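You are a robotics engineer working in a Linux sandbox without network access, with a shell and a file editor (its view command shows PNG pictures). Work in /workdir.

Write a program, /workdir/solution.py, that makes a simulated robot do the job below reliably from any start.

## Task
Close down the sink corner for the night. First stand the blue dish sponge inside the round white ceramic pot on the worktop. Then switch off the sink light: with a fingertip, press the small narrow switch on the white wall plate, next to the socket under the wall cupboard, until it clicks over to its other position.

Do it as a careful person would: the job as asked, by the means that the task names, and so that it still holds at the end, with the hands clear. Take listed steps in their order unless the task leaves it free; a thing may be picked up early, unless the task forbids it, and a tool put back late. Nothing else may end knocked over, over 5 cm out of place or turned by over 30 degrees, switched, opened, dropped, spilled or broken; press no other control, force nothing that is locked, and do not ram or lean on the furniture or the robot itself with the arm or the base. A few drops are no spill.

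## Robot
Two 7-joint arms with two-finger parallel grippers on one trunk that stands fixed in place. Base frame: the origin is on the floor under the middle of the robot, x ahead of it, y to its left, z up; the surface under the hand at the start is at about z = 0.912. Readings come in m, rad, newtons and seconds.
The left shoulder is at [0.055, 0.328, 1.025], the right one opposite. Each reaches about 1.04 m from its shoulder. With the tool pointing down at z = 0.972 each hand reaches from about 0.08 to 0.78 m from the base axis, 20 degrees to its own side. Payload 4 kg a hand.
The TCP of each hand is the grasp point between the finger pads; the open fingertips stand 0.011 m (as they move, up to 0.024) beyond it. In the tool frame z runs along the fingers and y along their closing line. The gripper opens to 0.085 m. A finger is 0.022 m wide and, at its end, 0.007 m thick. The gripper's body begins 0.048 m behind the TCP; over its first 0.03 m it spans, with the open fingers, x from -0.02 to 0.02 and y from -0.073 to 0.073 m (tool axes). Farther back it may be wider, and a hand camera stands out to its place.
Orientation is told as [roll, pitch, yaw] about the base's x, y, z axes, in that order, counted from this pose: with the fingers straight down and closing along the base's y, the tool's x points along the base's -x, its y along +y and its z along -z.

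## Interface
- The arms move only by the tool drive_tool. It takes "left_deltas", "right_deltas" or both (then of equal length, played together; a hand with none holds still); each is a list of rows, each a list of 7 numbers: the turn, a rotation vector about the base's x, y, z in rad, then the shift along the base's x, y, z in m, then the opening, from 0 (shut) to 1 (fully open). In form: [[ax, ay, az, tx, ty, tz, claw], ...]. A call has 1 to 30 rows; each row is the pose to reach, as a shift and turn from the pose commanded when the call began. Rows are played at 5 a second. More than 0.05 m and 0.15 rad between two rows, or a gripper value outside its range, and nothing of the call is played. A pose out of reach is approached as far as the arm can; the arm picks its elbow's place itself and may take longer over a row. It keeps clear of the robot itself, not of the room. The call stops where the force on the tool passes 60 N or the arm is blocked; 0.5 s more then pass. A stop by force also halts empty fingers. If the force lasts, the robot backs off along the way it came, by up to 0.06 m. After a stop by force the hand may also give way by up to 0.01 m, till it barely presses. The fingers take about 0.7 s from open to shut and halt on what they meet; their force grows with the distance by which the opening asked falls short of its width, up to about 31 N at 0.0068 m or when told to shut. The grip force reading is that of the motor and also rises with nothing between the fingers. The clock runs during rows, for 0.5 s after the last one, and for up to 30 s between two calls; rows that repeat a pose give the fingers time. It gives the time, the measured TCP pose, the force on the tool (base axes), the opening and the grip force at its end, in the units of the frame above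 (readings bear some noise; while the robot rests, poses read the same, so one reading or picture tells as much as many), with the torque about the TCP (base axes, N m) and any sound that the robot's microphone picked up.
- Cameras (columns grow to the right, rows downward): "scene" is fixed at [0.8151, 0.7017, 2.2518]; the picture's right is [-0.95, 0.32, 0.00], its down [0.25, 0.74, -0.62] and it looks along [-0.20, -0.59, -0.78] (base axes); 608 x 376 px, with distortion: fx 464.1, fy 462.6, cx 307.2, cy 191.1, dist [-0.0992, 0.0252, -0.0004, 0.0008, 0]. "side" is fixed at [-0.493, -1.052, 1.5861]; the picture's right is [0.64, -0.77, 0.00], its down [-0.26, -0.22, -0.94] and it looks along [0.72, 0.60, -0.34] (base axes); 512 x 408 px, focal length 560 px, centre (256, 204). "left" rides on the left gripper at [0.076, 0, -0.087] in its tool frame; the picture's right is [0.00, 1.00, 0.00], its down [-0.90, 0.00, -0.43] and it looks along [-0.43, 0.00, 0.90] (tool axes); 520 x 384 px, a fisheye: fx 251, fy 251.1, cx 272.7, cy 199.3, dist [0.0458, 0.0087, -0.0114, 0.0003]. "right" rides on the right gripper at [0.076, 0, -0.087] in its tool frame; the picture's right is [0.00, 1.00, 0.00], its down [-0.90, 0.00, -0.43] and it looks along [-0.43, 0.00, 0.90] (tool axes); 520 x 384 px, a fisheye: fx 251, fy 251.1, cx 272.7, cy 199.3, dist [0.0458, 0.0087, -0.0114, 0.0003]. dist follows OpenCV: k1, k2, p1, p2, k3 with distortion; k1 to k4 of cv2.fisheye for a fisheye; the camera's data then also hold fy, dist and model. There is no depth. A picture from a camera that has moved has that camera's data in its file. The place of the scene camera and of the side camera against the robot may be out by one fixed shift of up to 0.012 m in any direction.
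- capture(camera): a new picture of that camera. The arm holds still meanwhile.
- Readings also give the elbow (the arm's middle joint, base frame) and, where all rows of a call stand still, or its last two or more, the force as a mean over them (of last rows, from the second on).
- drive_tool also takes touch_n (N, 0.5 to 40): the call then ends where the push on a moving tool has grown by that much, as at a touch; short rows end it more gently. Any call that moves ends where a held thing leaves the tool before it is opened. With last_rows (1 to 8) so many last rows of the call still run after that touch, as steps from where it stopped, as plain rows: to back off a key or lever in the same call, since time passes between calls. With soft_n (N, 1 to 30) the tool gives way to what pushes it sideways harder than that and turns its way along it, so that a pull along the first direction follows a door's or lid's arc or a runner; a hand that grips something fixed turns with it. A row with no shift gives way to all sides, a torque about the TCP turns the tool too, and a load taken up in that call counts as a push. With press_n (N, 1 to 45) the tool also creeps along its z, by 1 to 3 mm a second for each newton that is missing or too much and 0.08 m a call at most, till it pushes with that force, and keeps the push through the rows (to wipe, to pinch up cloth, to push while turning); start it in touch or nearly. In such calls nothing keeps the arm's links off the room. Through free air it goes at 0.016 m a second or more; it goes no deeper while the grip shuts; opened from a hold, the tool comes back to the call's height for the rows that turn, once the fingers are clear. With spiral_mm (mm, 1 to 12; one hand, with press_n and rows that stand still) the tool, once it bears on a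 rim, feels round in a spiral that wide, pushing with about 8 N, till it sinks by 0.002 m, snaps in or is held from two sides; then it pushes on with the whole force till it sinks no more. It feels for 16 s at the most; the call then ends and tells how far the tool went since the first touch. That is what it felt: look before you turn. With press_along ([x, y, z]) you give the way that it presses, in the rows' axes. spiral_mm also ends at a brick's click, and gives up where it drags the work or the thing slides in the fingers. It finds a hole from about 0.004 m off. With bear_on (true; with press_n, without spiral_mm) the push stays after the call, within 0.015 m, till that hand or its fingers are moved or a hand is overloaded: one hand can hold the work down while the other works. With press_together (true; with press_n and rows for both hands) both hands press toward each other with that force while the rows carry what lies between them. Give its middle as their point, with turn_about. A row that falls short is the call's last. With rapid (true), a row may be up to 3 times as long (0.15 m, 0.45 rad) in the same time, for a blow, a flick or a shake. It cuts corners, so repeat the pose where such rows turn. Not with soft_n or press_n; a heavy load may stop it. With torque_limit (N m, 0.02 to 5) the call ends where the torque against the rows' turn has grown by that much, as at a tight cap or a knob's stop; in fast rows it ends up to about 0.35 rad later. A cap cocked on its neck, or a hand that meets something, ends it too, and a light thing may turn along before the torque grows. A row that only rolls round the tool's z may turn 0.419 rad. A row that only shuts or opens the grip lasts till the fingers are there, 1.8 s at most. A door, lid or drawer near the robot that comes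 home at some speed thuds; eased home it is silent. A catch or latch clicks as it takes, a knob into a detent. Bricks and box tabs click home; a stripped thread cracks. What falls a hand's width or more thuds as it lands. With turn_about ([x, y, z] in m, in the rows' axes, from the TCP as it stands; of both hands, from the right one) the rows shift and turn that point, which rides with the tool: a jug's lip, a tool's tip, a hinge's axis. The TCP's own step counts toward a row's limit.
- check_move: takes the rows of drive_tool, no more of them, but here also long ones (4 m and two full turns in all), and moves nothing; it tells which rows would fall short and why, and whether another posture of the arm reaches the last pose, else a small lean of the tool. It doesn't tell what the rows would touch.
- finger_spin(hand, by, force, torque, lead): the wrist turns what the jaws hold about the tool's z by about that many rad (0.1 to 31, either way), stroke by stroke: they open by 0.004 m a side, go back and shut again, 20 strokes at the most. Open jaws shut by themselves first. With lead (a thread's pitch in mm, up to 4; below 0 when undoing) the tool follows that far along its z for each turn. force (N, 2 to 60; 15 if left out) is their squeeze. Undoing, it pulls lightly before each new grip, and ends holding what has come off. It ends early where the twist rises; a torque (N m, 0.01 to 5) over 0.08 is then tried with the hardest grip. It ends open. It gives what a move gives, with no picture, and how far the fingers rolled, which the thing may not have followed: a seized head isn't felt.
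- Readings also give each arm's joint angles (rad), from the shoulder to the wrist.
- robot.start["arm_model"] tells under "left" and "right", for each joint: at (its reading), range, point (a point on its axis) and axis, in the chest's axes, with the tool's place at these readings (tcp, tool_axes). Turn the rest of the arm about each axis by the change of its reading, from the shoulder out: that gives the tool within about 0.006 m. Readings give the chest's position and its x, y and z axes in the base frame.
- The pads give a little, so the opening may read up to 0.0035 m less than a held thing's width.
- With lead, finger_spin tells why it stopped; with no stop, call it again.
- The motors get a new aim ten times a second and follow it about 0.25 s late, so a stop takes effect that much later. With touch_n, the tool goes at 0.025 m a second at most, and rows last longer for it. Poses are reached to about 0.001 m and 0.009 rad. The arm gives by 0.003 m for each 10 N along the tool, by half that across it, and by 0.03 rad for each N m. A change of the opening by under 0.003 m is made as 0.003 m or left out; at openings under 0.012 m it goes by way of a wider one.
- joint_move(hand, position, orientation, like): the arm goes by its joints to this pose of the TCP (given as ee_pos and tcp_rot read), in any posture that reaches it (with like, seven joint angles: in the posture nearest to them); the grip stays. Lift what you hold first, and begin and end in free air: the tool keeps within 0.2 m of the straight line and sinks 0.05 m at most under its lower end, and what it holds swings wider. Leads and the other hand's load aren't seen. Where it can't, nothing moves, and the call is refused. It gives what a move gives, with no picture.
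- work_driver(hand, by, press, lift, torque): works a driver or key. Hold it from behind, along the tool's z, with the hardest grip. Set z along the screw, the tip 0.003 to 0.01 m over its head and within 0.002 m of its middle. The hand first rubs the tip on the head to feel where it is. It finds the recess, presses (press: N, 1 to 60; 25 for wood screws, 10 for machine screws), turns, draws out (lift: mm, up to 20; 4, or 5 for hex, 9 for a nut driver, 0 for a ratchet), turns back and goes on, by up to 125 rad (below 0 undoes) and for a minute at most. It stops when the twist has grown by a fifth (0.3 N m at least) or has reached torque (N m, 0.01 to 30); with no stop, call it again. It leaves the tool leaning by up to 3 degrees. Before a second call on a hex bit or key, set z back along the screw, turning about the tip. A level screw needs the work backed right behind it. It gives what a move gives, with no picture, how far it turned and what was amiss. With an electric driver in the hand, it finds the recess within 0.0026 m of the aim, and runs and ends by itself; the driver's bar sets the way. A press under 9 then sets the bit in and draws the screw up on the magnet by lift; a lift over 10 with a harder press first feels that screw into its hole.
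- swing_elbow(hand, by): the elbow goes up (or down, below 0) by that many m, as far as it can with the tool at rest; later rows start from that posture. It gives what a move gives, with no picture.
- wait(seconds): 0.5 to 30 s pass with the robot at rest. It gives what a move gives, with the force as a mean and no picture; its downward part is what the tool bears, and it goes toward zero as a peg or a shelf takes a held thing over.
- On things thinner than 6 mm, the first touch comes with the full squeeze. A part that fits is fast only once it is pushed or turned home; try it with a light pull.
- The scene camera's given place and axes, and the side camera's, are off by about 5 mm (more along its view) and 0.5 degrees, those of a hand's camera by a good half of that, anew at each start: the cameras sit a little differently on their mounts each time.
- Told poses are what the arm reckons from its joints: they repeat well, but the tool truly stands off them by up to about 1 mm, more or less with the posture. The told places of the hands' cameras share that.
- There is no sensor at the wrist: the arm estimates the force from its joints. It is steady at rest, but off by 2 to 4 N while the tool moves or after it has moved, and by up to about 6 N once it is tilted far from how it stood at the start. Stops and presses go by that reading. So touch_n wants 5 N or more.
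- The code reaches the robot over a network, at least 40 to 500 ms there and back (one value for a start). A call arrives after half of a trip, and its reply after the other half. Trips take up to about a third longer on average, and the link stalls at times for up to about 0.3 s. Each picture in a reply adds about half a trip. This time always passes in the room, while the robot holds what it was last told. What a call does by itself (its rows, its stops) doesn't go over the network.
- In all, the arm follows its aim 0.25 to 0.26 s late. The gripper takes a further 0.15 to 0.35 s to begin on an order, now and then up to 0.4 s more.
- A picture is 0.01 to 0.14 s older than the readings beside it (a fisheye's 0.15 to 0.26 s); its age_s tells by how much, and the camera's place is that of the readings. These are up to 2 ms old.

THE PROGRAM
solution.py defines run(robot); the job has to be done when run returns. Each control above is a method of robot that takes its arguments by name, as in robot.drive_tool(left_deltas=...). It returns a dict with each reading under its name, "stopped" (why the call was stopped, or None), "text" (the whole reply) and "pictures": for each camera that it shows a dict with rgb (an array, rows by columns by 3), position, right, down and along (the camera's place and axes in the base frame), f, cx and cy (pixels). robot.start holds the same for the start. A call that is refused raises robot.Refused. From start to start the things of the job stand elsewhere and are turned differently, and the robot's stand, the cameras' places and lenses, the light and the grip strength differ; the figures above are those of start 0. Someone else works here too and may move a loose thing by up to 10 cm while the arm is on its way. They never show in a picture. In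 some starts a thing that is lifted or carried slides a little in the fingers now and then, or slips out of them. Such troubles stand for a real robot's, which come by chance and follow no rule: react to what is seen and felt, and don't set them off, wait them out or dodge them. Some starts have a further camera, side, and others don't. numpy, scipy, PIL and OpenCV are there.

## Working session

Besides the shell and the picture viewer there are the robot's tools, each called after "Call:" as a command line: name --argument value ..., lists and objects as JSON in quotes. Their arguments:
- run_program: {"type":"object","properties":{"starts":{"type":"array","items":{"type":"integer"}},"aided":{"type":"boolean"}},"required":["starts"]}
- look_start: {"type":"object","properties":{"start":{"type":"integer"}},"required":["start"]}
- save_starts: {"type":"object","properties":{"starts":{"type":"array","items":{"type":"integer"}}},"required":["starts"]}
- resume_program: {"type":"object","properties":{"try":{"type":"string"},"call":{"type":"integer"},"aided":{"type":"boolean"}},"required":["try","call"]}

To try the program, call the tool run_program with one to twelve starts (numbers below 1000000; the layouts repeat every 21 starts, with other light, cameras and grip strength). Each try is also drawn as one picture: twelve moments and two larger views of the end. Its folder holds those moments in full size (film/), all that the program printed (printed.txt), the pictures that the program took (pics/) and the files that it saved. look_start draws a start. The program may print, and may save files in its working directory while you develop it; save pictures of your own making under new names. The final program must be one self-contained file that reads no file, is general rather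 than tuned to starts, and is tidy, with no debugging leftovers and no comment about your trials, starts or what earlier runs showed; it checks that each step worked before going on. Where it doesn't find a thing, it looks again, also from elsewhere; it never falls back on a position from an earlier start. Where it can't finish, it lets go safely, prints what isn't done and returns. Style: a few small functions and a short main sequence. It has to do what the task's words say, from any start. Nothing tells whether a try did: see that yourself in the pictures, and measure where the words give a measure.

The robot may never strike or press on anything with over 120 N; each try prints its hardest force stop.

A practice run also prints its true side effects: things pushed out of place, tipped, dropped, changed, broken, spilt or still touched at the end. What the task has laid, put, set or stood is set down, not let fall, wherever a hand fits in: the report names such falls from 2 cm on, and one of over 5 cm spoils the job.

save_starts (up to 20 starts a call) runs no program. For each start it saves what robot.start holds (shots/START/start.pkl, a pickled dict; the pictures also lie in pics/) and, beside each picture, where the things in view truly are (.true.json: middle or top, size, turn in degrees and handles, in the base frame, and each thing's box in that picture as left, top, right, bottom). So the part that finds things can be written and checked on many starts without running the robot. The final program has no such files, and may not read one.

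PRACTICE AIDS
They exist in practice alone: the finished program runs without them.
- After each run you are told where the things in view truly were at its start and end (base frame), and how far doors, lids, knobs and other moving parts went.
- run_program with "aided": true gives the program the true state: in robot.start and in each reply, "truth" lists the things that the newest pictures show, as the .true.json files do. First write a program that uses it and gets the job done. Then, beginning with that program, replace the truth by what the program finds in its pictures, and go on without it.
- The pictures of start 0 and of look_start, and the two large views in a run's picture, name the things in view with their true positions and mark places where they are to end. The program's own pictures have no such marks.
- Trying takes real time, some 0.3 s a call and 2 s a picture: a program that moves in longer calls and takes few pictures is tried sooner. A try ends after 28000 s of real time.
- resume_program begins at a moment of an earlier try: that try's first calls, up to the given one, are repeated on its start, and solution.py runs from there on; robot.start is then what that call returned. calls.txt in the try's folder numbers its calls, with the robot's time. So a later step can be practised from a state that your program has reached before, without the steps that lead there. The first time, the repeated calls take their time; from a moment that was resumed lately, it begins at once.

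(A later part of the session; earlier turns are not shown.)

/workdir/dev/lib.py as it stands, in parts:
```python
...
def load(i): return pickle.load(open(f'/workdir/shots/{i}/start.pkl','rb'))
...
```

```bash
cd /workdir && cat src/d_job.py; cat dev/build.sh; ls dev runs shots | head -120
```

```text
# ---- planning

class Job:
    """The working arm, where things were last seen, and the tool's pose in the sponge's frame while it's held."""

    def __init__(self, robot):
        arms = [Arm(robot, side) for side in ("left", "right")]
        self.first_views = [View(robot.start["pictures"][name]) for name in ("scene", "left", "right")]
        self.kitchen, self.pot, self.sponge, self.held = find_kitchen(self.first_views), None, None, None
        if self.kitchen is None:
            for arm in arms:
                arm.unwind(0)
                self.first_views.append(arm.look())
            self.kitchen = found(find_kitchen(self.first_views), "worktop")
        self.arm, idle = sorted(arms, key=lambda arm: norm(arm.pivots[1] - self.kitchen[:3, 3]))
        if abs((inv(self.kitchen) @ idle.tool)[1, 3]) < 0.75:
            idle.unwind(80 * np.sign(idle.pivots[1, 1]))
        self.arm.unwind(0)

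    def plan(self, options):
        """The best of the options (route, dislike, note) as a way, led into by one more pose, and its note."""
        options = list(options)
        if not options:
            raise Failed("there is no free way for the arm")
        routes, dislikes, notes = zip(*options)
        boxes = [(np.eye(4), *box) for box in ROBOT_BODY] + [(self.kitchen, *box) for box in FURNITURE]
        if self.pot is not None:
            boxes.append((self.pot, *POT_BOX))
        leads = [self.arm.tool] + [self.kitchen @ shift(x, 0, 1.15) @ pointing(bearing, tilt) for x in (-0.55, -0.45)
                                   for bearing, tilt in ((-90, 0), (0, 45), (90, 0))]
        ways = np.array([[lead, *route] for lead in leads for route in routes])
        costs = self.arm.rehearse(ways, boxes) + np.tile(dislikes, len(leads))
        if np.isinf(costs.min()):
            raise Failed("there is no free way for the arm")
        return ways[costs.argmin()], notes[costs.argmin() % len(routes)]

    def can(self, options):
        with suppress(Failed):
            return bool(self.plan(options))
        return False

    def look_at(self, point, distance, bearing, tilt):
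        """Picture of a point of the kitchen, taken from about this distance, bearing and tilt."""
        x, y, _ = point - apply(inv(self.kitchen), self.arm.pivots)[1]
        bearing += np.degrees(np.arctan2(y, x)) / 2
        way, _ = self.plan(([self.kitchen @ shift(*point) @ pointing(bearing + aside, tilt + up)
                             @ frame(-CAMERA - SIGHT * distance * (1 - nearer))],
                            abs(aside) / 50 + abs(up) / 20 + 3 * nearer, None)
                           for aside, up, nearer in product((0, -20, 20, -40, 40), (0, -10, 10), (0, 0.2)))
        self.arm.travel(way)
        return self.arm.look()

    def look_from(self, viewpoints):
        """Pictures from those of the viewpoints that the arm gets to, taken as they are asked for."""
        for viewpoint in viewpoints:
            with suppress(Failed):
                yield self.look_at(*viewpoint)

    def close_in(self, options, observe):
        """Go to where the best of options() begins and observe a picture, till that no longer changes the route."""
        way, _ = self.plan(options())
        for _ in range(5):
            self.arm.travel(way[:2])
            observe(self.arm.look())
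            way, note = self.plan((route, dislike - self.arm.is_near(route[0]), note)
                                  for route, dislike, note in options())
            if self.arm.is_near(way[1]):
                return way[1:], note
        raise Failed("things don't stay in their places")

    def check_hold(self):
        if not self.arm.holds():
            raise Failed("the sponge isn't in the fingers")

    def rise(self):
        """Lift the hand over the pot's height, and open it if it holds nothing."""
        self.arm.travel([shift(z=max(RIM_Z + 0.11 - self.arm.tool[2, 3], 0)) @ self.arm.tool])
        if not self.arm.holds():
            self.held = None
            self.arm.grip(OPEN)


def found(pose, name):
    if pose is None:
        raise Failed(f"the {name} isn't seen")
    return pose


def backed_off(tool):
    """Pose above and behind this one, from which the camera sees what lies between the fingers there."""
    return shift(z=0.07) @ tool @ shift(z=-0.08)


def grasps(sponge):
    """Ways to take the sponge by one end: tool pose, the same in the sponge's frame, and a dislike."""
    for end, bearing, tilt in product(sponge @ turn("X", (0, 180)), (0, 90, 180, 270), (0, 15, 30, 45, 55, 63, 72, 80)):
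        wide = bearing % 180 == 90
        depth = 0.002 if wide else 0.004 + 0.012 * np.cos(np.radians(tilt))
        tool = end @ shift(z=SPONGE[2] / 2 - depth) @ pointing(bearing, tilt)
        tool[2, 3] = max(tool[2, 3], WORKTOP_Z + 0.027)
        if tool[2, 2] < -0.1 and abs(tool[2, 1]) < 0.1:
            yield tool, inv(end) @ tool, 2.0 * wide + abs(tilt - 30) / 100


def width_between(held):
    """The sponge's width between the fingers."""
    return np.abs(held[:3, 1]) @ SPONGE


def seats_in(pot):
    """Places for the sponge's foot in the pot, each with its skew against the length of the mouth."""
    return [(pot @ shift(z=-POT_DEPTH), skew) for skew in (0, -12, 12)]


def seats_beside(job):
    """Free places for the sponge's foot on the worktop, turned like the pot."""
    places = apply(job.kitchen, np.array(list(product((-0.54, -0.43, -0.32), (-0.12, 0, 0.12), (WORKTOP_Z,)))))
    return [(frame(place, job.pot[:3, :3]), 0) for place in places if norm(place[:2] - job.pot[:2, 3]) > 0.15]


def placings(job, held, seats):
    """Options to set the held sponge on a seat: poses to look from, over the seat, on it and clear of it."""
    for (seat, skew), way in product(seats, (0, 180)):
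        down = seat @ turn("Z", way + skew) @ shift(z=SPONGE[2] / 2) @ held
        over = shift(z=RIM_Z + 0.022 - seat[2, 3]) @ down
        ahead = np.cross(over[:3, 1], (0, 0, -1))
        look = seat @ turn("Z", 2 * skew) @ inv(seat) @ frame(-ahead * (0.06 + 0.14 * ahead @ over[:3, 2])) @ over
        x, y, _ = (inv(job.kitchen) @ look)[:3, 3]
        overhang = max(WORKTOP_FRONT - x, STOVE_SIDE - y, y - SINK_SIDE, -0.06) + 0.06
        yield [look, over, down, backed_off(down)], abs(skew) / 6 + 20 * overhang, None


def transfers(job, sponge, seats):
    """Options to take the sponge and set it on a seat: poses to hover, grasp and lift, then those to set it."""
    for tool, held, dislike in grasps(sponge):
        for route, more, _ in placings(job, held, seats):
            lifted = shift(z=route[0][2, 3] - tool[2, 3]) @ tool
            yield [backed_off(tool), tool, lifted, *route], dislike + more, held


def stopovers(job):
    """Seats on the worktop from which the sponge can be taken anew and brought into the pot."""
    return [(seat, skew) for seat, skew in seats_beside(job)
            if job.can(transfers(job, seat @ shift(z=SPONGE[2] / 2), seats_in(job.pot)))]


# ---- the steps

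def survey(job, views):
    """Look over the worktop, first in these views, till pot and sponge are found. True if it stands in the pot."""
    pot = sponge = None
    for view in chain(views, job.look_from(VIEWPOINTS)):
        if pot is None:
            pot = find_pot(view, job.kitchen, job.pot)
        if sponge is None and job.held is None:
            sponge = find_sponge(view, job.kitchen, WORKTOP_Z + SPONGE[2] / 2)
        if pot is not None:
            job.pot, job.sponge = pot, sponge
            if job.held is None and shows_sponge(view, job.kitchen, pot @ shift(z=SPONGE[2] / 2 - POT_DEPTH), 0.02):
                return True
            if job.held is not None or (sponge is not None and norm(offset(pot, sponge)[3:5]) > 0.05):
                return False
    raise Failed(f"the {'pot' if pot is None else 'sponge'} isn't seen")


def pick_up(job, seats):
    """Take the sponge so that it can be set on one of the seats."""
    def observe(view):
        pot = find_pot(view, job.kitchen, job.pot)
        job.pot = job.pot if pot is None else pot
        job.sponge = found(find_sponge(view, job.kitchen, job.sponge[2, 3]), "sponge")

    (hover, grasp, lifted, *_), held = job.close_in(lambda: transfers(job, job.sponge, seats), observe)
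    job.arm.travel([hover])
    if job.arm.feel_to(grasp, 10) > 0.005:
        raise Failed("the hand met something on its way to the sponge")
    if not shows_sponge(job.arm.look(), job.kitchen, job.sponge, 0.01):
        raise Failed("the sponge isn't between the fingers")
    job.arm.grip(0.7 * width_between(held) - 0.007)
    job.check_hold()
    job.held = held
    job.arm.look()  # DEBUG
    job.arm.move(lifted, step=0.02)
    job.check_hold()


def set_down(job, over, down, clear):
    """Lower the sponge and let go of it. False, with the sponge still held, if it catches well short of its seat."""
    job.arm.move(over)
    job.check_hold()
    if job.arm.feel_to(down, 6) > 0.035:
        job.arm.move(over)
        job.check_hold()
        return False
    job.arm.look()  # DEBUG
    job.arm.grip(width_between(job.held) + 0.01)
    job.held = None
    job.arm.move(clear, step=0.015)
    job.arm.grip(OPEN)
    return True


def put_aside(job, seats):
    way, _ = job.plan(placings(job, job.held, seats))
    job.arm.travel(way[:2])
    if not set_down(job, *way[2:]):
        raise Failed("something is in the sponge's way on the worktop")


def put_in_pot(job):
    """Aim at the pot from close by and stand the held sponge in it. False if that can't be done with this grip."""
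    def options():
        return placings(job, job.held, seats_in(job.pot))

    def observe(view):
        job.check_hold()
        job.pot = found(find_pot(view, job.kitchen, job.pot), "pot")

    return job.can(options()) and set_down(job, *job.close_in(options, observe)[0][1:])


def move_sponge(job):
    """Bring the sponge into the pot or, where it has to be taken anew for that, to a stopover."""
    if job.held is None:
        direct = job.can(transfers(job, job.sponge, seats_in(job.pot)))
        pick_up(job, seats_in(job.pot) if direct else stopovers(job))
    if not put_in_pot(job):
        put_aside(job, stopovers(job))


def stow_sponge(job):
    """Work till the sponge is seen standing in the pot."""
    views = list(job.look_from(VIEWPOINTS[:2]))
    job.kitchen = found(find_kitchen(job.first_views + views), "worktop")
    for _ in range(8):
        if survey(job, views):
            return
        try:
            move_sponge(job)
        except Failed as reason:
            print(f"Looking again: {reason}.")
            job.rise()
        views = [job.arm.look()]
    if not survey(job, views):
        raise Failed("the sponge didn't get there in eight attempts")


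def locate_plate(job):
    for view in job.look_from(SWITCH_VIEWPOINTS):
        plate = find_plate(view, job.kitchen)
        if plate is not None:
            return plate
    raise Failed("the switch plate isn't seen")


def push_lever(job, plate, clearance):
    """Feel for the plate above the lever, then go down along it with a fingertip. True if the switch clicks."""
    arm, out, clicked = job.arm, -plate[:3, 0], False
    (lead, ready, touch, _), _ = job.plan(
        ([plate @ shift(x, 0, z) @ pointing(bearing, tilt) @ frame(-FINGERTIP)
          for x, z in ((-0.025, 0.024), (0, 0.024), (-0.005, 0))], abs(bearing) / 30 + abs(tilt - 92) / 16, None)
        for bearing, tilt in product((0, -15, 15, -30, 30), (80, 85, 92, 100)))
    arm.travel([lead, ready])
    arm.move(frame(-0.015 * out) @ touch, step=0.002, touch_n=6)
    arm.move(frame(clearance * out) @ arm.tool)
    for _ in range(14):
        arm.move(shift(z=-0.004) @ arm.tool)
        clicked = "click" in arm.reply["text"]
        if clicked or norm(arm.read("force")) > 45 or arm.tool[2, 3] < touch[2, 3] - 0.032:
            break
    arm.move(frame(0.03 * out + (0, 0, 0.015)) @ arm.tool, step=0.01)
    return clicked


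def switch_off(job):
    """Press the switch over and draw the hand back."""
    job.arm.grip(0)
    for aside, clearance in (0, 0.005), (0, 0.003), (0.006, 0.004), (-0.006, 0.004):
        plate = locate_plate(job)
        job.kitchen, away = shift(z=-plate[2, 3]) @ plate, job.arm.tool
        clicked = push_lever(job, plate @ shift(y=aside), clearance)
        job.arm.travel(job.plan([([away], 0, None)])[0])
        if clicked:
            job.arm.look()  # DEBUG
            return
    raise Failed("the switch didn't click")


def let_go(job):
    """Stand the sponge on the worktop if it's still held, and lift the hand clear."""
    job.rise()
    if job.held is not None:
        put_aside(job, seats_beside(job))


def run(robot):
    job, undone = None, "the sponge isn't in the pot and the light isn't switched off"
    try:
        job = Job(robot)
        stow_sponge(job)
        undone = "the light isn't switched off"
        switch_off(job)
        print("Done: the sponge stands in the pot and the switch has clicked over.")
    except (Failed, robot.Refused) as reason:
        print(f"Not done: {undone}, because {reason}.")
        if job is not None:
            with suppress(Failed, robot.Refused):
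                let_go(job)
cd /workdir; cat src/a_head.py src/b_vision.py src/c_arm.py src/d_job.py > /tmp/s.py
if [ "$1" = final ]; then grep -v 'DEBUG' /tmp/s.py > solution.py; else cat /tmp/s.py dev/wrap.py $1 > solution.py; fi; python -m py_compile solution.py; wc -l solution.py
dev:
base_explore.py
build.sh
cal.pkl
ed.py
fault_slip.py
frames.json
frames.py
g.png
layouts.py
lib.py
log.png
logA.png
logview.py
m.png
m1.py
m2.py
mc.py
mc1.txt
mc2.txt
off.py
ortho.png
ortho.py
ortho2.py
pick.py
s1.png
s2.png
s3.png
s4.png
see.sh
sheet.py
survey.py
t1.py
t10.py
t11.py
t2.py
t3.py
t4.py
t5.py
t6.py
t7.py
t8.py
t9.py
why.py
wrap.py

runs:
002_start1
004_start12
005_start12
006_start12
006_start6
007_start13
007_start7
007_start8
008_start42
008_start43
008_start44
008_start45
008_start46
008_start47
008_start48
008_start51
008_start52
008_start53
008_start54
008_start56
009_start57
009_start58
009_start59
009_start60
009_start61
009_start62
009_start64
009_start70
009_start71
009_start73
009_start75
009_start76
010_start1003
010_start15207
010_start159001
010_start2017
010_start260770
010_start26118
010_start3331
010_start37009
010_start4480
010_start471234
010_start48555
010_start982345
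011_start84
011_start86
011_start88
011_start89
011_start90
011_start91
011_start93
011_start95

shots:
0
1
10
11
12
13
14
15
16
17
18
19
2
20
21
22
23
24
25
```

```bash
cd /workdir && for f in wrap.py off.py t11.py fault_slip.py ed.py see.sh pick.py; do echo "### $f"; cat dev/$f; done; ls shots | wc -l; cat dev/frames.json | head -c 1500
```

```text
### wrap.py


# ================= dev wrapper
import pickle, time as _time, traceback
DEBUG=[]; LOG=[]; TRUTH={}; CALLS=[]
def _att(t): return round(np.degrees(np.arctan2(t[0,1],-t[1,1]))),round(np.degrees(np.arccos(np.clip(-t[2,2],-1,1))))
def _who(): return '/'.join(f.name for f in traceback.extract_stack()[:-2] if f.name not in('run','_run','<module>','w','look','move','travel','stow_sponge','move_sponge','look_from','switch_off') and f.filename==_who.__code__.co_filename)
class Proxy:
    def __init__(s,r):
        s.r=r; s.start=r.start; s.Refused=r.Refused; s.note(r.start)
        LOG.append(('start','scene',r.start))
    def note(s,rep):
        for t in rep.get('truth',[]): TRUTH[t['name']]=t
    def capture(s,camera):
        rep=s.r.capture(camera=camera); s.note(rep); rep['known']=dict(TRUTH); LOG.append((_who(),camera,rep))
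        sp=[t for t in rep.get('truth',[]) if t['name']=='dish sponge']
        print(f'  pic{len(LOG)-1}',_who(),sp[0]['centre'] if sp else ''); return rep
    def __getattr__(s,n):
        def call(**kw):
            rep=getattr(s.r,n)(**kw); d=kw.get('hand') or ('left' if 'left_deltas' in kw else 'right'); CALLS.append((n,kw,{k:v for k,v in rep.items() if k not in('truth','pictures')}))
            t=frame(rep[d+'_ee_pos'],Rotation.from_euler('xyz',rep[d+'_tcp_rot']).as_matrix()@np.diag([-1,1,-1]))
            extra=[l for l in rep['text'].split('\n') if not l.startswith(('left_','right_','chest','time_s')) and 'allow a turn' not in l]
            print(f"  c{len(CALLS)+len(LOG)-1} {rep['time_s']} {_who()} {rep[d+'_ee_pos']} {_att(t)} F{rep[d+'_force']} g{rep[d+'_finger_gap']}/{rep[d+'_grip_force']} q{np.round(rep[d+'_joint angles'],1)}",*extra); return rep
        return call
def _wrap(a): return (a+90)%180-90
def _err(name,pose):
    if name=='shows_sponge': return pose
    if name=='find_fingers': return (pose*1000).round()
    t=TRUTH.get({'find_pot':'sponge pot','find_sponge':'dish sponge','find_plate':'sink light switch','find_kitchen':'sink light switch'}[name])
    if pose is None or t is None: return None if pose is None else pose[:3,3].round(3)
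    if name=='find_pot': return ((pose[:2,3]-(t.get('centre') or t['top'])[:2])*1000).round(), round(_wrap(np.degrees(np.arctan2(pose[1,0],pose[0,0]))-t['yaw']))
    if name=='find_sponge':
        C=np.array(t['corners'])[:,:2]; d=np.linalg.svd(C-C.mean(0))[2][0]
        return ((pose[:3,3]-t['centre'])*1000).round(), round(_wrap(np.degrees(np.arctan2(pose[1,0],pose[0,0])-np.arctan2(d[1],d[0]))))
    return ((pose[:3,3]-t['pivot'])*1000).round()[:2 if name=='find_kitchen' else 3]
def _spy(name):
    f=globals()[name]
    def w(*a,**k):
        DEBUG.clear(); r=f(*a,**k); d=DEBUG[-1] if DEBUG else None
        if isinstance(d,np.ndarray): d=f'sum {np.nansum(d)/len(d):.2f} seen {np.isfinite(d).mean():.2f}'
        print('SEE',name,'err',_err(name,r),d); return r
    globals()[name]=w
for _n in('shows_sponge','find_pot','find_sponge','find_plate','find_kitchen'): _spy(_n)
_reh=Arm.rehearse
def _rehearse(s,routes,boxes):
    t=_time.process_time(); c=_reh(s,routes,boxes); print(f'  plan {np.isfinite(c).sum()}/{len(c)} min {c.min():.1f} {_time.process_time()-t:.1f}s'); return c
Arm.rehearse=_rehearse
_run=run
def run(robot):
    import io,contextlib
    out=io.StringIO()
    with contextlib.redirect_stdout(out):
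        try: _run(Proxy(robot))
        except Exception: print('EXC',traceback.format_exc()[-500:])
    pickle.dump(LOG[:55],open('log.pkl','wb')); pickle.dump(CALLS,open('calls.pkl','wb')); open('trace.txt','w').write(out.getvalue())
    print('\n'.join(l for l in out.getvalue().split('\n') if not l.startswith(('  c','  p','SEE'))))
### off.py
import sys,glob,pickle; sys.path.insert(0,'/workdir/dev')
import lib, numpy as np
DEBUG=[]
exec(open('/workdir/src/a_head.py').read()+open('/workdir/src/b_vision.py').read())
np.set_printoptions(suppress=True,linewidth=200)
def pics(d):
    """[(k,tag,picture,tool,truth)] of hand pictures"""
    L=pickle.load(open(d+'/log.pkl','rb')); C=pickle.load(open(d+'/calls.pkl','rb')); out=[]; n=0
    for l in open(d+'/trace.txt'):
        if l.startswith('  c'): n+=1
        if l.startswith('  pic'):
            k=int(l.split()[0][3:])
            if k>=len(L): break
            tag,cam,rep=L[k]
            if cam in('left','right'):
                r=C[n-1][2]; out.append((k,tag,rep['pictures'][cam],frame(r[cam+'_ee_pos'],Rotation.from_euler('xyz',r[cam+'_tcp_rot']).as_matrix()@np.diag([-1,1,-1])),{**L[-1][2]['known'],**rep['known']}))
    return out,L[0][2]
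def tpot(T): t=T['sponge pot']; return shift(z=RIM_Z)@level(*(t.get('centre') or t['top'])[:2],t['yaw'])
def tsponge(T):
    t=T['dish sponge']; C=np.array(t['corners'])[:,:2]; d=np.linalg.svd(C-C.mean(0))[2][0]
    return frame(t['centre'])@turn('Z',np.degrees(np.arctan2(d[1],d[0])))
def tk(d): F=lib.frames()[int(d.split('start')[-1])%21]; return level(F[0],F[1],np.degrees(F[2]))
def dyaw(a,b): return round((np.degrees(np.arctan2(a[1,0],a[0,0])-np.arctan2(b[1,0],b[0,0]))+90)%180-90)
### t11.py
from off import *
exec(open('/workdir/src/c_arm.py').read())
class R: pass
for d in sorted(glob.glob('/workdir/runs/0*'),key=lambda d:int(d.split('start')[-1])%21):
    if d.split('/')[-1]<'007': continue
    r=R(); r.start=pickle.load(open(d+'/log.pkl','rb'))[0][2]; K=tk(d); out=f"{int(d.split('start')[-1])%21} {d.split('start')[-1]}"
    for n,kw,rep in pickle.load(open(d+'/calls.pkl','rb')):
        if n=='joint_move':
            a=Arm(r,kw['hand']); Q=np.linspace(a.read('joint angles'),rep[a.side+'_joint angles'],40); c,rad=a.balls(Q); p=apply(inv(K),c)
            gaps=[(norm(p-np.clip(p,lo,hi),axis=-1)-rad).min() for lo,hi in FURNITURE]; t=a.posture(Q)[2][:,:3,3]
            out+=f" | {a.side[0]} {Q[0].round(1)} x{t[:,0].max():.2f} z{t[:,2].min():.2f} gap{min(gaps):.2f}#{np.argmin(gaps)}"
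    print(out.replace('  ',' '))
### fault_slip.py

# ---- fault injection: the fingers lose the sponge once, somewhere on the way
_ga=Proxy.__getattr__; ST={'n':0}
def _ga2(s,n):
    f=_ga(s,n)
    def call(**kw):
        if 'g' not in ST:
            ST['g']=np.random.default_rng(int(s.start['pictures']['scene']['rgb'].sum())); ST['at']=ST['g'].integers(5,26)
        key=next((k for k in kw if k.endswith('deltas')),None)
        if key and 0.05<kw[key][0][6]<0.55 and len(kw[key])>2 and ST['n']<=ST['at']:
            rows=kw[key]; k=ST['at']-ST['n']
            if 'touch_n' in kw: k=0
            ST['n']+=len(rows)
            if k<len(rows):
                ST['n']=999; g=rows[0][6]; kw={key:rows[:k]+[r[:6]+[g+0.42] for r in rows[k:k+(1 if 'touch_n' in kw else 4)]]}
                f(**kw); rep=f(**{key:[[0]*6+[g]]*3}); rep['stopped']='(injected loss)'; print('INJECT loss in',_who(),k,rep[key[:-7]+'_ee_pos']); return rep
        return f(**kw)
    return call
Proxy.__getattr__=_ga2
### ed.py
def sub(f,a,b):
    s=open(f).read(); assert a in s,(f,a); open(f,'w').write(s.replace(a,b))
def cut(f,a,b,new=''):
    s=open(f).read(); i=s.index(a); j=s.index(b,i) if b else len(s); open(f,'w').write(s[:i]+new+s[j:])
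### see.sh
for d in "$@"; do echo -n "${d##*_start}: "; grep SEE $d/trace.txt | sed -e 's/SEE find_//; s/SEE shows_sponge/sh/; s/ err//; s/array//; s/ seen 1.00//; s/sum /q/; s/[()]//g; s/\.,/,/g; s/\.\]/]/g; s/\. / /g; s/  */ /g; s/\[ /[/g' | tr '\n' '|'; echo; done
### pick.py
import sys; sys.path.insert(0,'/workdir/dev')
from lib import *
ims=[];lab=[]
for a in sys.argv[2:]:
    n,ks=a.split(':'); d=sorted(glob.glob(f'/workdir/runs/*_start{n}'))[-1]; L=pickle.load(open(d+'/log.pkl','rb'))
    for k in map(int,ks.split(',')):
        tag,cam,rep=L[k]; ims.append(rep['pictures'][cam]['rgb']); lab.append(f'{n}:{k} {tag[-28:]}')
sheet(ims,int(sys.argv[1]),'/workdir/dev/log.png',lab)
40
{"0": [0.829775544471908, -0.4776038430773323, -0.0914326307614235], "1": [0.9761143152041827, 0.12909371260153119, -0.008298383252319054], "2": [0.8677819158916659, -0.4678929176312599, 0.02415173064400871], "3": [0.9450450991397145, -0.46682846258485244, 0.08500945317895209], "4": [0.8992122701966081, -0.5721600050780492, -0.08686369651308036], "5": [1.032251176589614, 0.03319866833376703, 0.028373641352355376], "6": [0.8198381477995235, -0.3557901274303976, 0.005187106602068512], "7": [0.8181154346083082, -0.561194264985493, 0.0053600318130739], "8": [0.9623204891868495, -0.36113248303270074, 0.0398123247904575], "9": [1.0460432313739163, 0.015015403380226378, 0.006914425989902633], "10": [0.99688157082835, -0.4167241523626948, 0.022289853429879023], "11": [0.9848135191752223, -0.038849107752318715, -0.10713822240829816], "12": [0.8719902725585681, -0.35005508177393163, 0.040269780745536825], "13": [1.049945808176408, -0.07818734329939603, 0.033043277990118414], "14": [0.9092664154898358, -0.25795388838277333, 0.11601737359037086], "15": [0.9857265057743658, -0.40978769917490854, 0.09923479476879202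], "16": [0.8927748421527957, -0.05507043120659749, 0.027348969261817135], "17": [0.9790027163733703, 0.14148449989435796, -0.006376755262815768], "18": [1.0155936378289485, 0.0269205919206315, -0.02832048272457807], "19": [1.0092408383359655, 0.12493950079528322, 0.003984780653954779], "20": [0.8073940218670443, -0.5592503698826888, 6.214763286226789]}
```

```bash
cd /workdir/dev && python t11.py | awk '!seen[$1]++' ; cat lib.py; python - <<'E'
import pickle,numpy as np
for n in range(21):
    s=pickle.load(open(f'/workdir/shots/{n}/start.pkl','rb'))
    print(n,s['left_ee_pos'],s['left_joint angles'],s['right_ee_pos'],s['right_joint angles'])
m=s['arm_model']
for k in m: print(k,{a:np.round(b,3).tolist() for a,b in m[k].items()})
E
```

```text
0 42 | r [-1.7 0.1 -0.4 1.5 0.  1.6 -1.9] x0.35 z1.13 gap0.08#2
1 2017 | r [ 2. -0.7 1.  1.6 0.7 1.9 2.2] x0.37 z1.13 gap0.13#4 | l [ 1.9 -0.6 1.2 1.6 0.5 1.7 2.5] x0.37 z1.13 gap0.21#0
2 44 | r [ 1.4 -0.1 1.3 1.6 0.1 1.6 3. ] x0.37 z1.13 gap0.10#2
3 45 | r [-1.7 0.1 -0.5 1.5 0.  1.6 -1.9] x0.35 z1.13 gap0.17#2
4 46 | r [ 2. -0.6 1.1 1.6 0.6 1.8 2.3] x0.37 z1.13 gap0.17#2
5 47 | r [ 0.7 0.4 1.2 1.3 -0.4 1.7 -2.7] x0.50 z1.13 gap0.08#4 | l [ 1.9 -0.6 1.2 1.6 0.5 1.7 2.4] x0.37 z1.13 gap0.21#0
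6 90 | l [-1.2 0.5 -1.8 1.6 0.5 1.7 2.5] x0.37 z1.08 gap0.01#8 | r [ 1.4 -0.1 1.3 1.6 0.1 1.6 3. ] x0.37 z1.13 gap0.06#2
7 982345 | r [ 1.4 -0.1 1.3 1.6 0.1 1.6 3. ] x0.37 z1.13 gap0.11#2
8 8 | l [-1.9 -0.4 -1.4 1.6 -0.3 1.6 -2.6] x0.37 z1.13 gap0.15#8 | r [ 2. -0.7 1.1 1.6 0.6 1.8 2.3] x0.37 z1.13 gap0.19#2
9 51 | l [-1.9 -0.4 -1.3 1.6 -0.4 1.7 -2.6] x0.37 z1.13 gap0.21#0 | r [ 1.4 0.4 1.9 1.6 -0.3 1.7 -2.6] x0.38 z1.10 gap0.12#5
10 73 | r [-0.7 0.1 0.5 1.5 -0.  1.6 -1.8] x0.35 z1.13 gap0.17#5
11 95 | l [-1.9 -0.4 -1.3 1.6 -0.4 1.7 -2.6] x0.37 z1.13 gap0.21#0 | r [ 2. -0.7 1.1 1.6 0.6 1.8 2.3] x0.37 z1.13 gap0.11#4
12 54 | l [-1.9 -0.3 -1.4 1.6 -0.3 1.6 -2.7] x0.37 z1.13 gap0.06#8 | r [-1.9 -0.4 -1.3 1.6 -0.4 1.7 -2.6] x0.37 z1.13 gap0.11#2
13 76 | l [ 2. -0.7 1.1 1.6 0.6 1.8 2.3] x0.37 z1.13 gap0.21#0 | r [ 0.7 0.4 1.2 1.3 -0.4 1.7 -2.7] x0.50 z1.12 gap0.09#4
14 56 | l [-1.9 -0.4 -1.3 1.6 -0.4 1.7 -2.6] x0.37 z1.13 gap0.06#8 | r [ 0.7 0.4 1.2 1.3 -0.4 1.7 -2.8] x0.50 z1.12 gap0.03#2
15 57 | r [-1.9 -0.3 -1.4 1.6 -0.3 1.6 -2.7] x0.37 z1.13 gap0.21#0
16 1003 | l [ 2. -0.7 1.1 1.6 0.6 1.8 2.3] x0.37 z1.13 gap0.12#8 | r [ 1.4 -0.1 1.3 1.6 0.1 1.6 3. ] x0.37 z1.13 gap0.06#4
17 59 | r [ 2. -0.7 1.  1.6 0.7 1.9 2.2] x0.37 z1.13 gap0.14#4 | l [ 1.9 -0.6 1.2 1.6 0.5 1.7 2.5] x0.37 z1.13 gap0.21#0
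18 60 | r [ 1.4 0.4 1.9 1.6 -0.3 1.7 -2.6] x0.37 z1.11 gap0.13#5 | l [-1.9 -0.4 -1.3 1.6 -0.4 1.7 -2.6] x0.37 z1.13 gap0.21#0
19 61 | r [ 1.4 0.4 1.9 1.6 -0.3 1.7 -2.6] x0.37 z1.11 gap0.14#5 | l [-1.9 -0.3 -1.4 1.6 -0.3 1.6 -2.7] x0.37 z1.13 gap0.21#0
20 62 | r [ 2. -0.6 1.1 1.6 0.6 1.8 2.3] x0.37 z1.13 gap0.09#2
import pickle, json, glob, numpy as np, cv2, os
def load(i): return pickle.load(open(f'/workdir/shots/{i}/start.pkl','rb'))
def truth(i):
    T=[]
    for f in glob.glob(f'/workdir/shots/{i}/pics/*.true.json'):
        T+=json.load(open(f))['things']
    return T
def ltruth(i):
    T=[]
    for d in os.listdir('/workdir/shots'):
        if int(d)%21==i%21: T+=truth(int(d))
    return T
def get(T,n):
    for t in T:
        if t['name']==n: return t
def project(p,X):
    X=np.asarray(X,float); d=X-p['position']
    x,y,z=d@p['right'],d@p['down'],d@p['along']
    k=p.get('dist'); fy=p.get('fy',p['f'])
    if p.get('model')=='fisheye':
        r=np.hypot(x,y)+1e-12; t=np.arctan2(r,z); t2=t*t
        s=t*(1+t2*(k[0]+t2*(k[1]+t2*(k[2]+t2*k[3]))))/r
        u,v=x*s,y*s
    else:
        u,v=x/z,y/z
        if k is not None:
            r2=u*u+v*v; g=1+r2*(k[0]+r2*(k[1]+r2*k[4]))
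            u,v=u*g+2*k[2]*u*v+k[3]*(r2+2*u*u), v*g+k[2]*(r2+2*v*v)+2*k[3]*u*v
    return np.stack([p['f']*u+p['cx'],fy*v+p['cy']],-1)
def rays(p,uv):
    uv=np.asarray(uv,float).reshape(-1,1,2)
    K=np.array([[p['f'],0,p['cx']],[0,p.get('fy',p['f']),p['cy']],[0,0,1]])
    if p.get('model')=='fisheye': n=cv2.fisheye.undistortPoints(uv,K,np.array(p['dist']))
    else: n=cv2.undistortPoints(uv,K,np.array(p.get('dist',np.zeros(5))))
    n=n.reshape(-1,2); d=n[:,:1]*p['right']+n[:,1:]*p['down']+p['along']
    return d/np.linalg.norm(d,axis=1,keepdims=True)
def pts(T):
    out={}
    for t in T:
        if 'pivot' in t and t['name'] not in('oven knob',): out[t['name']]=np.array(t['pivot'][:2])
        if t['name'] in('stove kettle','dish soap pump'): out[t['name']]=np.array(t['centre'][:2])
    return out
_F={}
def frames():
    """kitchen frame (origin switch pivot) per layout: (x,y,yaw)"""
    if _F: return _F
    if os.path.exists('/workdir/dev/frames.json'):
        _F.update({int(k):v for k,v in json.load(open('/workdir/dev/frames.json')).items()}); return _F
    from scipy.optimize import least_squares
    P=[pts(ltruth(i)) for i in range(21)]; names=sorted({n for p in P for n in p})
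    AX=[get(ltruth(i),'sink light switch') for i in range(21)]
    def res(v):
        F=v[:63].reshape(21,3); K=v[63:].reshape(-1,2); r=[]
        for i,p in enumerate(P):
            c,s=np.cos(F[i,2]),np.sin(F[i,2])
            for n,q in p.items():
                k=K[names.index(n)]; r+=list(F[i,:2]+[c*k[0]-s*k[1],s*k[0]+c*k[1]]-q)
            if AX[i]: r.append(0.1*(F[i,2]+AX[i]['axis'][0]))
        r+=list(10*K[names.index('sink light switch')])
        return r
    v=least_squares(res,np.r_[np.tile([1,0,0],21),np.zeros(2*len(names))]).x
    print('max res',np.abs(res(v)).max()); 
    for n,k in zip(names,v[63:].reshape(-1,2)): print(n,k.round(3))
    _F.update({i:v[3*i:3*i+3].tolist() for i in range(21)}); json.dump(_F,open('/workdir/dev/frames.json','w'))
    return _F
def k2b(i,X):
    x,y,a=frames()[i%21]; c,s=np.cos(a),np.sin(a); X=np.asarray(X,float)
    return X@np.array([[c,s,0],[-s,c,0],[0,0,1]])+[x,y,0]
def b2k(i,X):
    x,y,a=frames()[i%21]; c,s=np.cos(a),np.sin(a); X=np.asarray(X,float)
    return (X-[x,y,0])@np.array([[c,s,0],[-s,c,0],[0,0,1]]).T
def kpic(i,p):
    q=dict(p); q['position']=b2k(i,p['position'])
    for n in('right','down','along'): q[n]=b2k(i,p[n])-b2k(i,[0,0,0])
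    return q
def sheet(ims, cols, path, labels=None):
    h=max(i.shape[0] for i in ims); w=max(i.shape[1] for i in ims)
    rows=(len(ims)+cols-1)//cols
    S=np.zeros((rows*h,cols*w,3),np.uint8)
    for k,i in enumerate(ims):
        r,c=divmod(k,cols); S[r*h:r*h+i.shape[0],c*w:c*w+i.shape[1]]=i
        if labels: cv2.putText(S,str(labels[k]),(c*w+5,r*h+20),0,0.6,(255,255,0),2)
    cv2.imwrite(path,S[...,::-1])
def warp(p,X):
    uv=project(p,X).astype(np.float32)
    im=cv2.remap(p['rgb'],uv[...,0],uv[...,1],cv2.INTER_LINEAR)
    ok=((X-p['position'])@p['along']>0.3*np.linalg.norm(X-p['position'],axis=-1))&(uv[...,0]>0)&(uv[...,1]>0)&(uv[...,0]<p['rgb'].shape[1]-1)&(uv[...,1]<p['rgb'].shape[0]-1)
    return im,ok
0 [0.3738, 0.3354, 1.1295] [-1.909, -0.372, -1.342, 1.567, -0.365, 1.655, -2.59] [0.1637, -0.6556, 1.1291] [-1.716, 0.089, -0.499, 1.511, 0.042, 1.553, -1.923]
1 [0.374, 0.3348, 1.1297] [-1.911, -0.379, -1.337, 1.567, -0.37, 1.658, -2.585] [0.3738, -0.3355, 1.129] [1.391, 0.365, 1.937, 1.621, -0.34, 1.651, -2.601]
2 [0.3736, 0.3353, 1.1292] [-1.878, -0.307, -1.401, 1.567, -0.304, 1.623, -2.676] [0.1639, -0.6555, 1.1301] [-1.651, 0.082, -0.426, 1.513, 0.035, 1.553, -1.916]
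3 [0.3733, 0.3351, 1.1293] [-1.178, 0.517, -1.841, 1.569, 0.503, 1.707, 2.515] [0.3728, -0.3356, 1.129] [1.401, -0.127, 1.292, 1.623, 0.122, 1.555, 3.026]
4 [0.3735, 0.3354, 1.1293] [-1.857, -0.25, -1.461, 1.567, -0.248, 1.6, -2.751] [0.373, -0.3352, 1.1288] [-1.881, -0.304, -1.408, 1.569, -0.3, 1.623, -2.681]
5 [0.3741, 0.3352, 1.1296] [-1.913, -0.38, -1.335, 1.567, -0.372, 1.658, -2.581] [0.3737, -0.3352, 1.1292] [2.007, -0.698, 1.075, 1.62, 0.628, 1.841, 2.281]
6 [0.3736, 0.3352, 1.1294] [-1.18, 0.517, -1.841, 1.567, 0.501, 1.705, 2.515] [0.3732, -0.3346, 1.1295] [1.403, -0.127, 1.29, 1.621, 0.122, 1.555, 3.025]
7 [0.3736, 0.3354, 1.1293] [-1.899, -0.353, -1.36, 1.567, -0.346, 1.644, -2.616] [0.1732, -0.6549, 1.1289] [-0.728, 0.066, 0.56, 1.534, -0.035, 1.553, -1.855]
8 [0.3735, 0.3351, 1.1294] [-1.899, -0.353, -1.36, 1.567, -0.346, 1.646, -2.616] [0.3742, -0.335, 1.1292] [1.963, -0.651, 1.112, 1.62, 0.592, 1.799, 2.346]
9 [0.3737, 0.3356, 1.1297] [-1.913, -0.377, -1.337, 1.567, -0.37, 1.658, -2.585] [0.3734, -0.3355, 1.1294] [1.391, 0.365, 1.937, 1.621, -0.34, 1.651, -2.602]
10 [0.3735, 0.3354, 1.1292] [-1.899, -0.353, -1.36, 1.569, -0.346, 1.646, -2.616] [0.174, -0.6553, 1.1289] [-0.728, 0.066, 0.56, 1.532, -0.037, 1.553, -1.854]
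11 [0.3738, 0.3351, 1.1293] [-1.913, -0.38, -1.335, 1.567, -0.372, 1.658, -2.581] [0.3742, -0.3354, 1.1295] [2.007, -0.698, 1.075, 1.618, 0.63, 1.841, 2.283]
12 [0.3741, 0.336, 1.1288] [-1.909, -0.374, -1.344, 1.569, -0.363, 1.651, -2.592] [0.3735, -0.3351, 1.1294] [-1.908, -0.37, -1.344, 1.569, -0.363, 1.653, -2.594]
13 [0.3736, 0.3353, 1.1295] [-1.908, -0.37, -1.344, 1.567, -0.361, 1.655, -2.594] [0.4988, -0.3356, 1.1296] [0.682, 0.436, 1.162, 1.258, -0.4, 1.689, -2.749]
14 [0.3739, 0.3355, 1.129] [-1.859, -0.251, -1.461, 1.567, -0.248, 1.599, -2.749] [0.3738, -0.3356, 1.1291] [-1.88, -0.302, -1.41, 1.567, -0.3, 1.621, -2.681]
15 [0.3736, 0.3355, 1.1291] [-1.909, -0.372, -1.342, 1.569, -0.363, 1.655, -2.592] [0.3738, -0.3353, 1.1295] [-1.908, -0.37, -1.344, 1.567, -0.363, 1.653, -2.594]
16 [0.3738, 0.3354, 1.1291] [-1.913, -0.38, -1.335, 1.569, -0.372, 1.658, -2.58] [0.3742, -0.3351, 1.1295] [2.009, -0.698, 1.075, 1.618, 0.628, 1.841, 2.283]
17 [0.373, 0.336, 1.1287] [-1.866, -0.265, -1.445, 1.569, -0.265, 1.607, -2.73] [0.3736, -0.3351, 1.1294] [2.039, -0.733, 1.047, 1.618, 0.653, 1.873, 2.238]
18 [0.374, 0.3352, 1.1295] [-1.911, -0.377, -1.337, 1.567, -0.37, 1.658, -2.583] [0.3741, -0.3352, 1.1296] [1.391, 0.365, 1.936, 1.621, -0.34, 1.651, -2.602]
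19 [0.373, 0.336, 1.1289] [1.812, -0.473, 1.229, 1.621, 0.447, 1.681, 2.569] [0.3741, -0.3351, 1.1291] [1.391, 0.367, 1.937, 1.621, -0.34, 1.649, -2.601]
20 [0.3736, 0.3353, 1.1291] [-1.876, -0.307, -1.403, 1.567, -0.302, 1.623, -2.674] [0.1637, -0.656, 1.129] [-1.653, 0.086, -0.426, 1.513, 0.035, 1.552, -1.915]Traceback (most recent call last):
  File "<stdin>", line 6, in <module>
    return _wrapfunc(a, 'round', decimals=decimals, out=out)
    return _wrapit(obj, method, *args, **kwds)
    result = getattr(arr, method)(*args, **kwds)
numpy._core._exceptions._UFuncOutputCastingError: Cannot cast ufunc 'multiply' output from dtype('float64') to dtype('bool') with casting rule 'same_kind'
```

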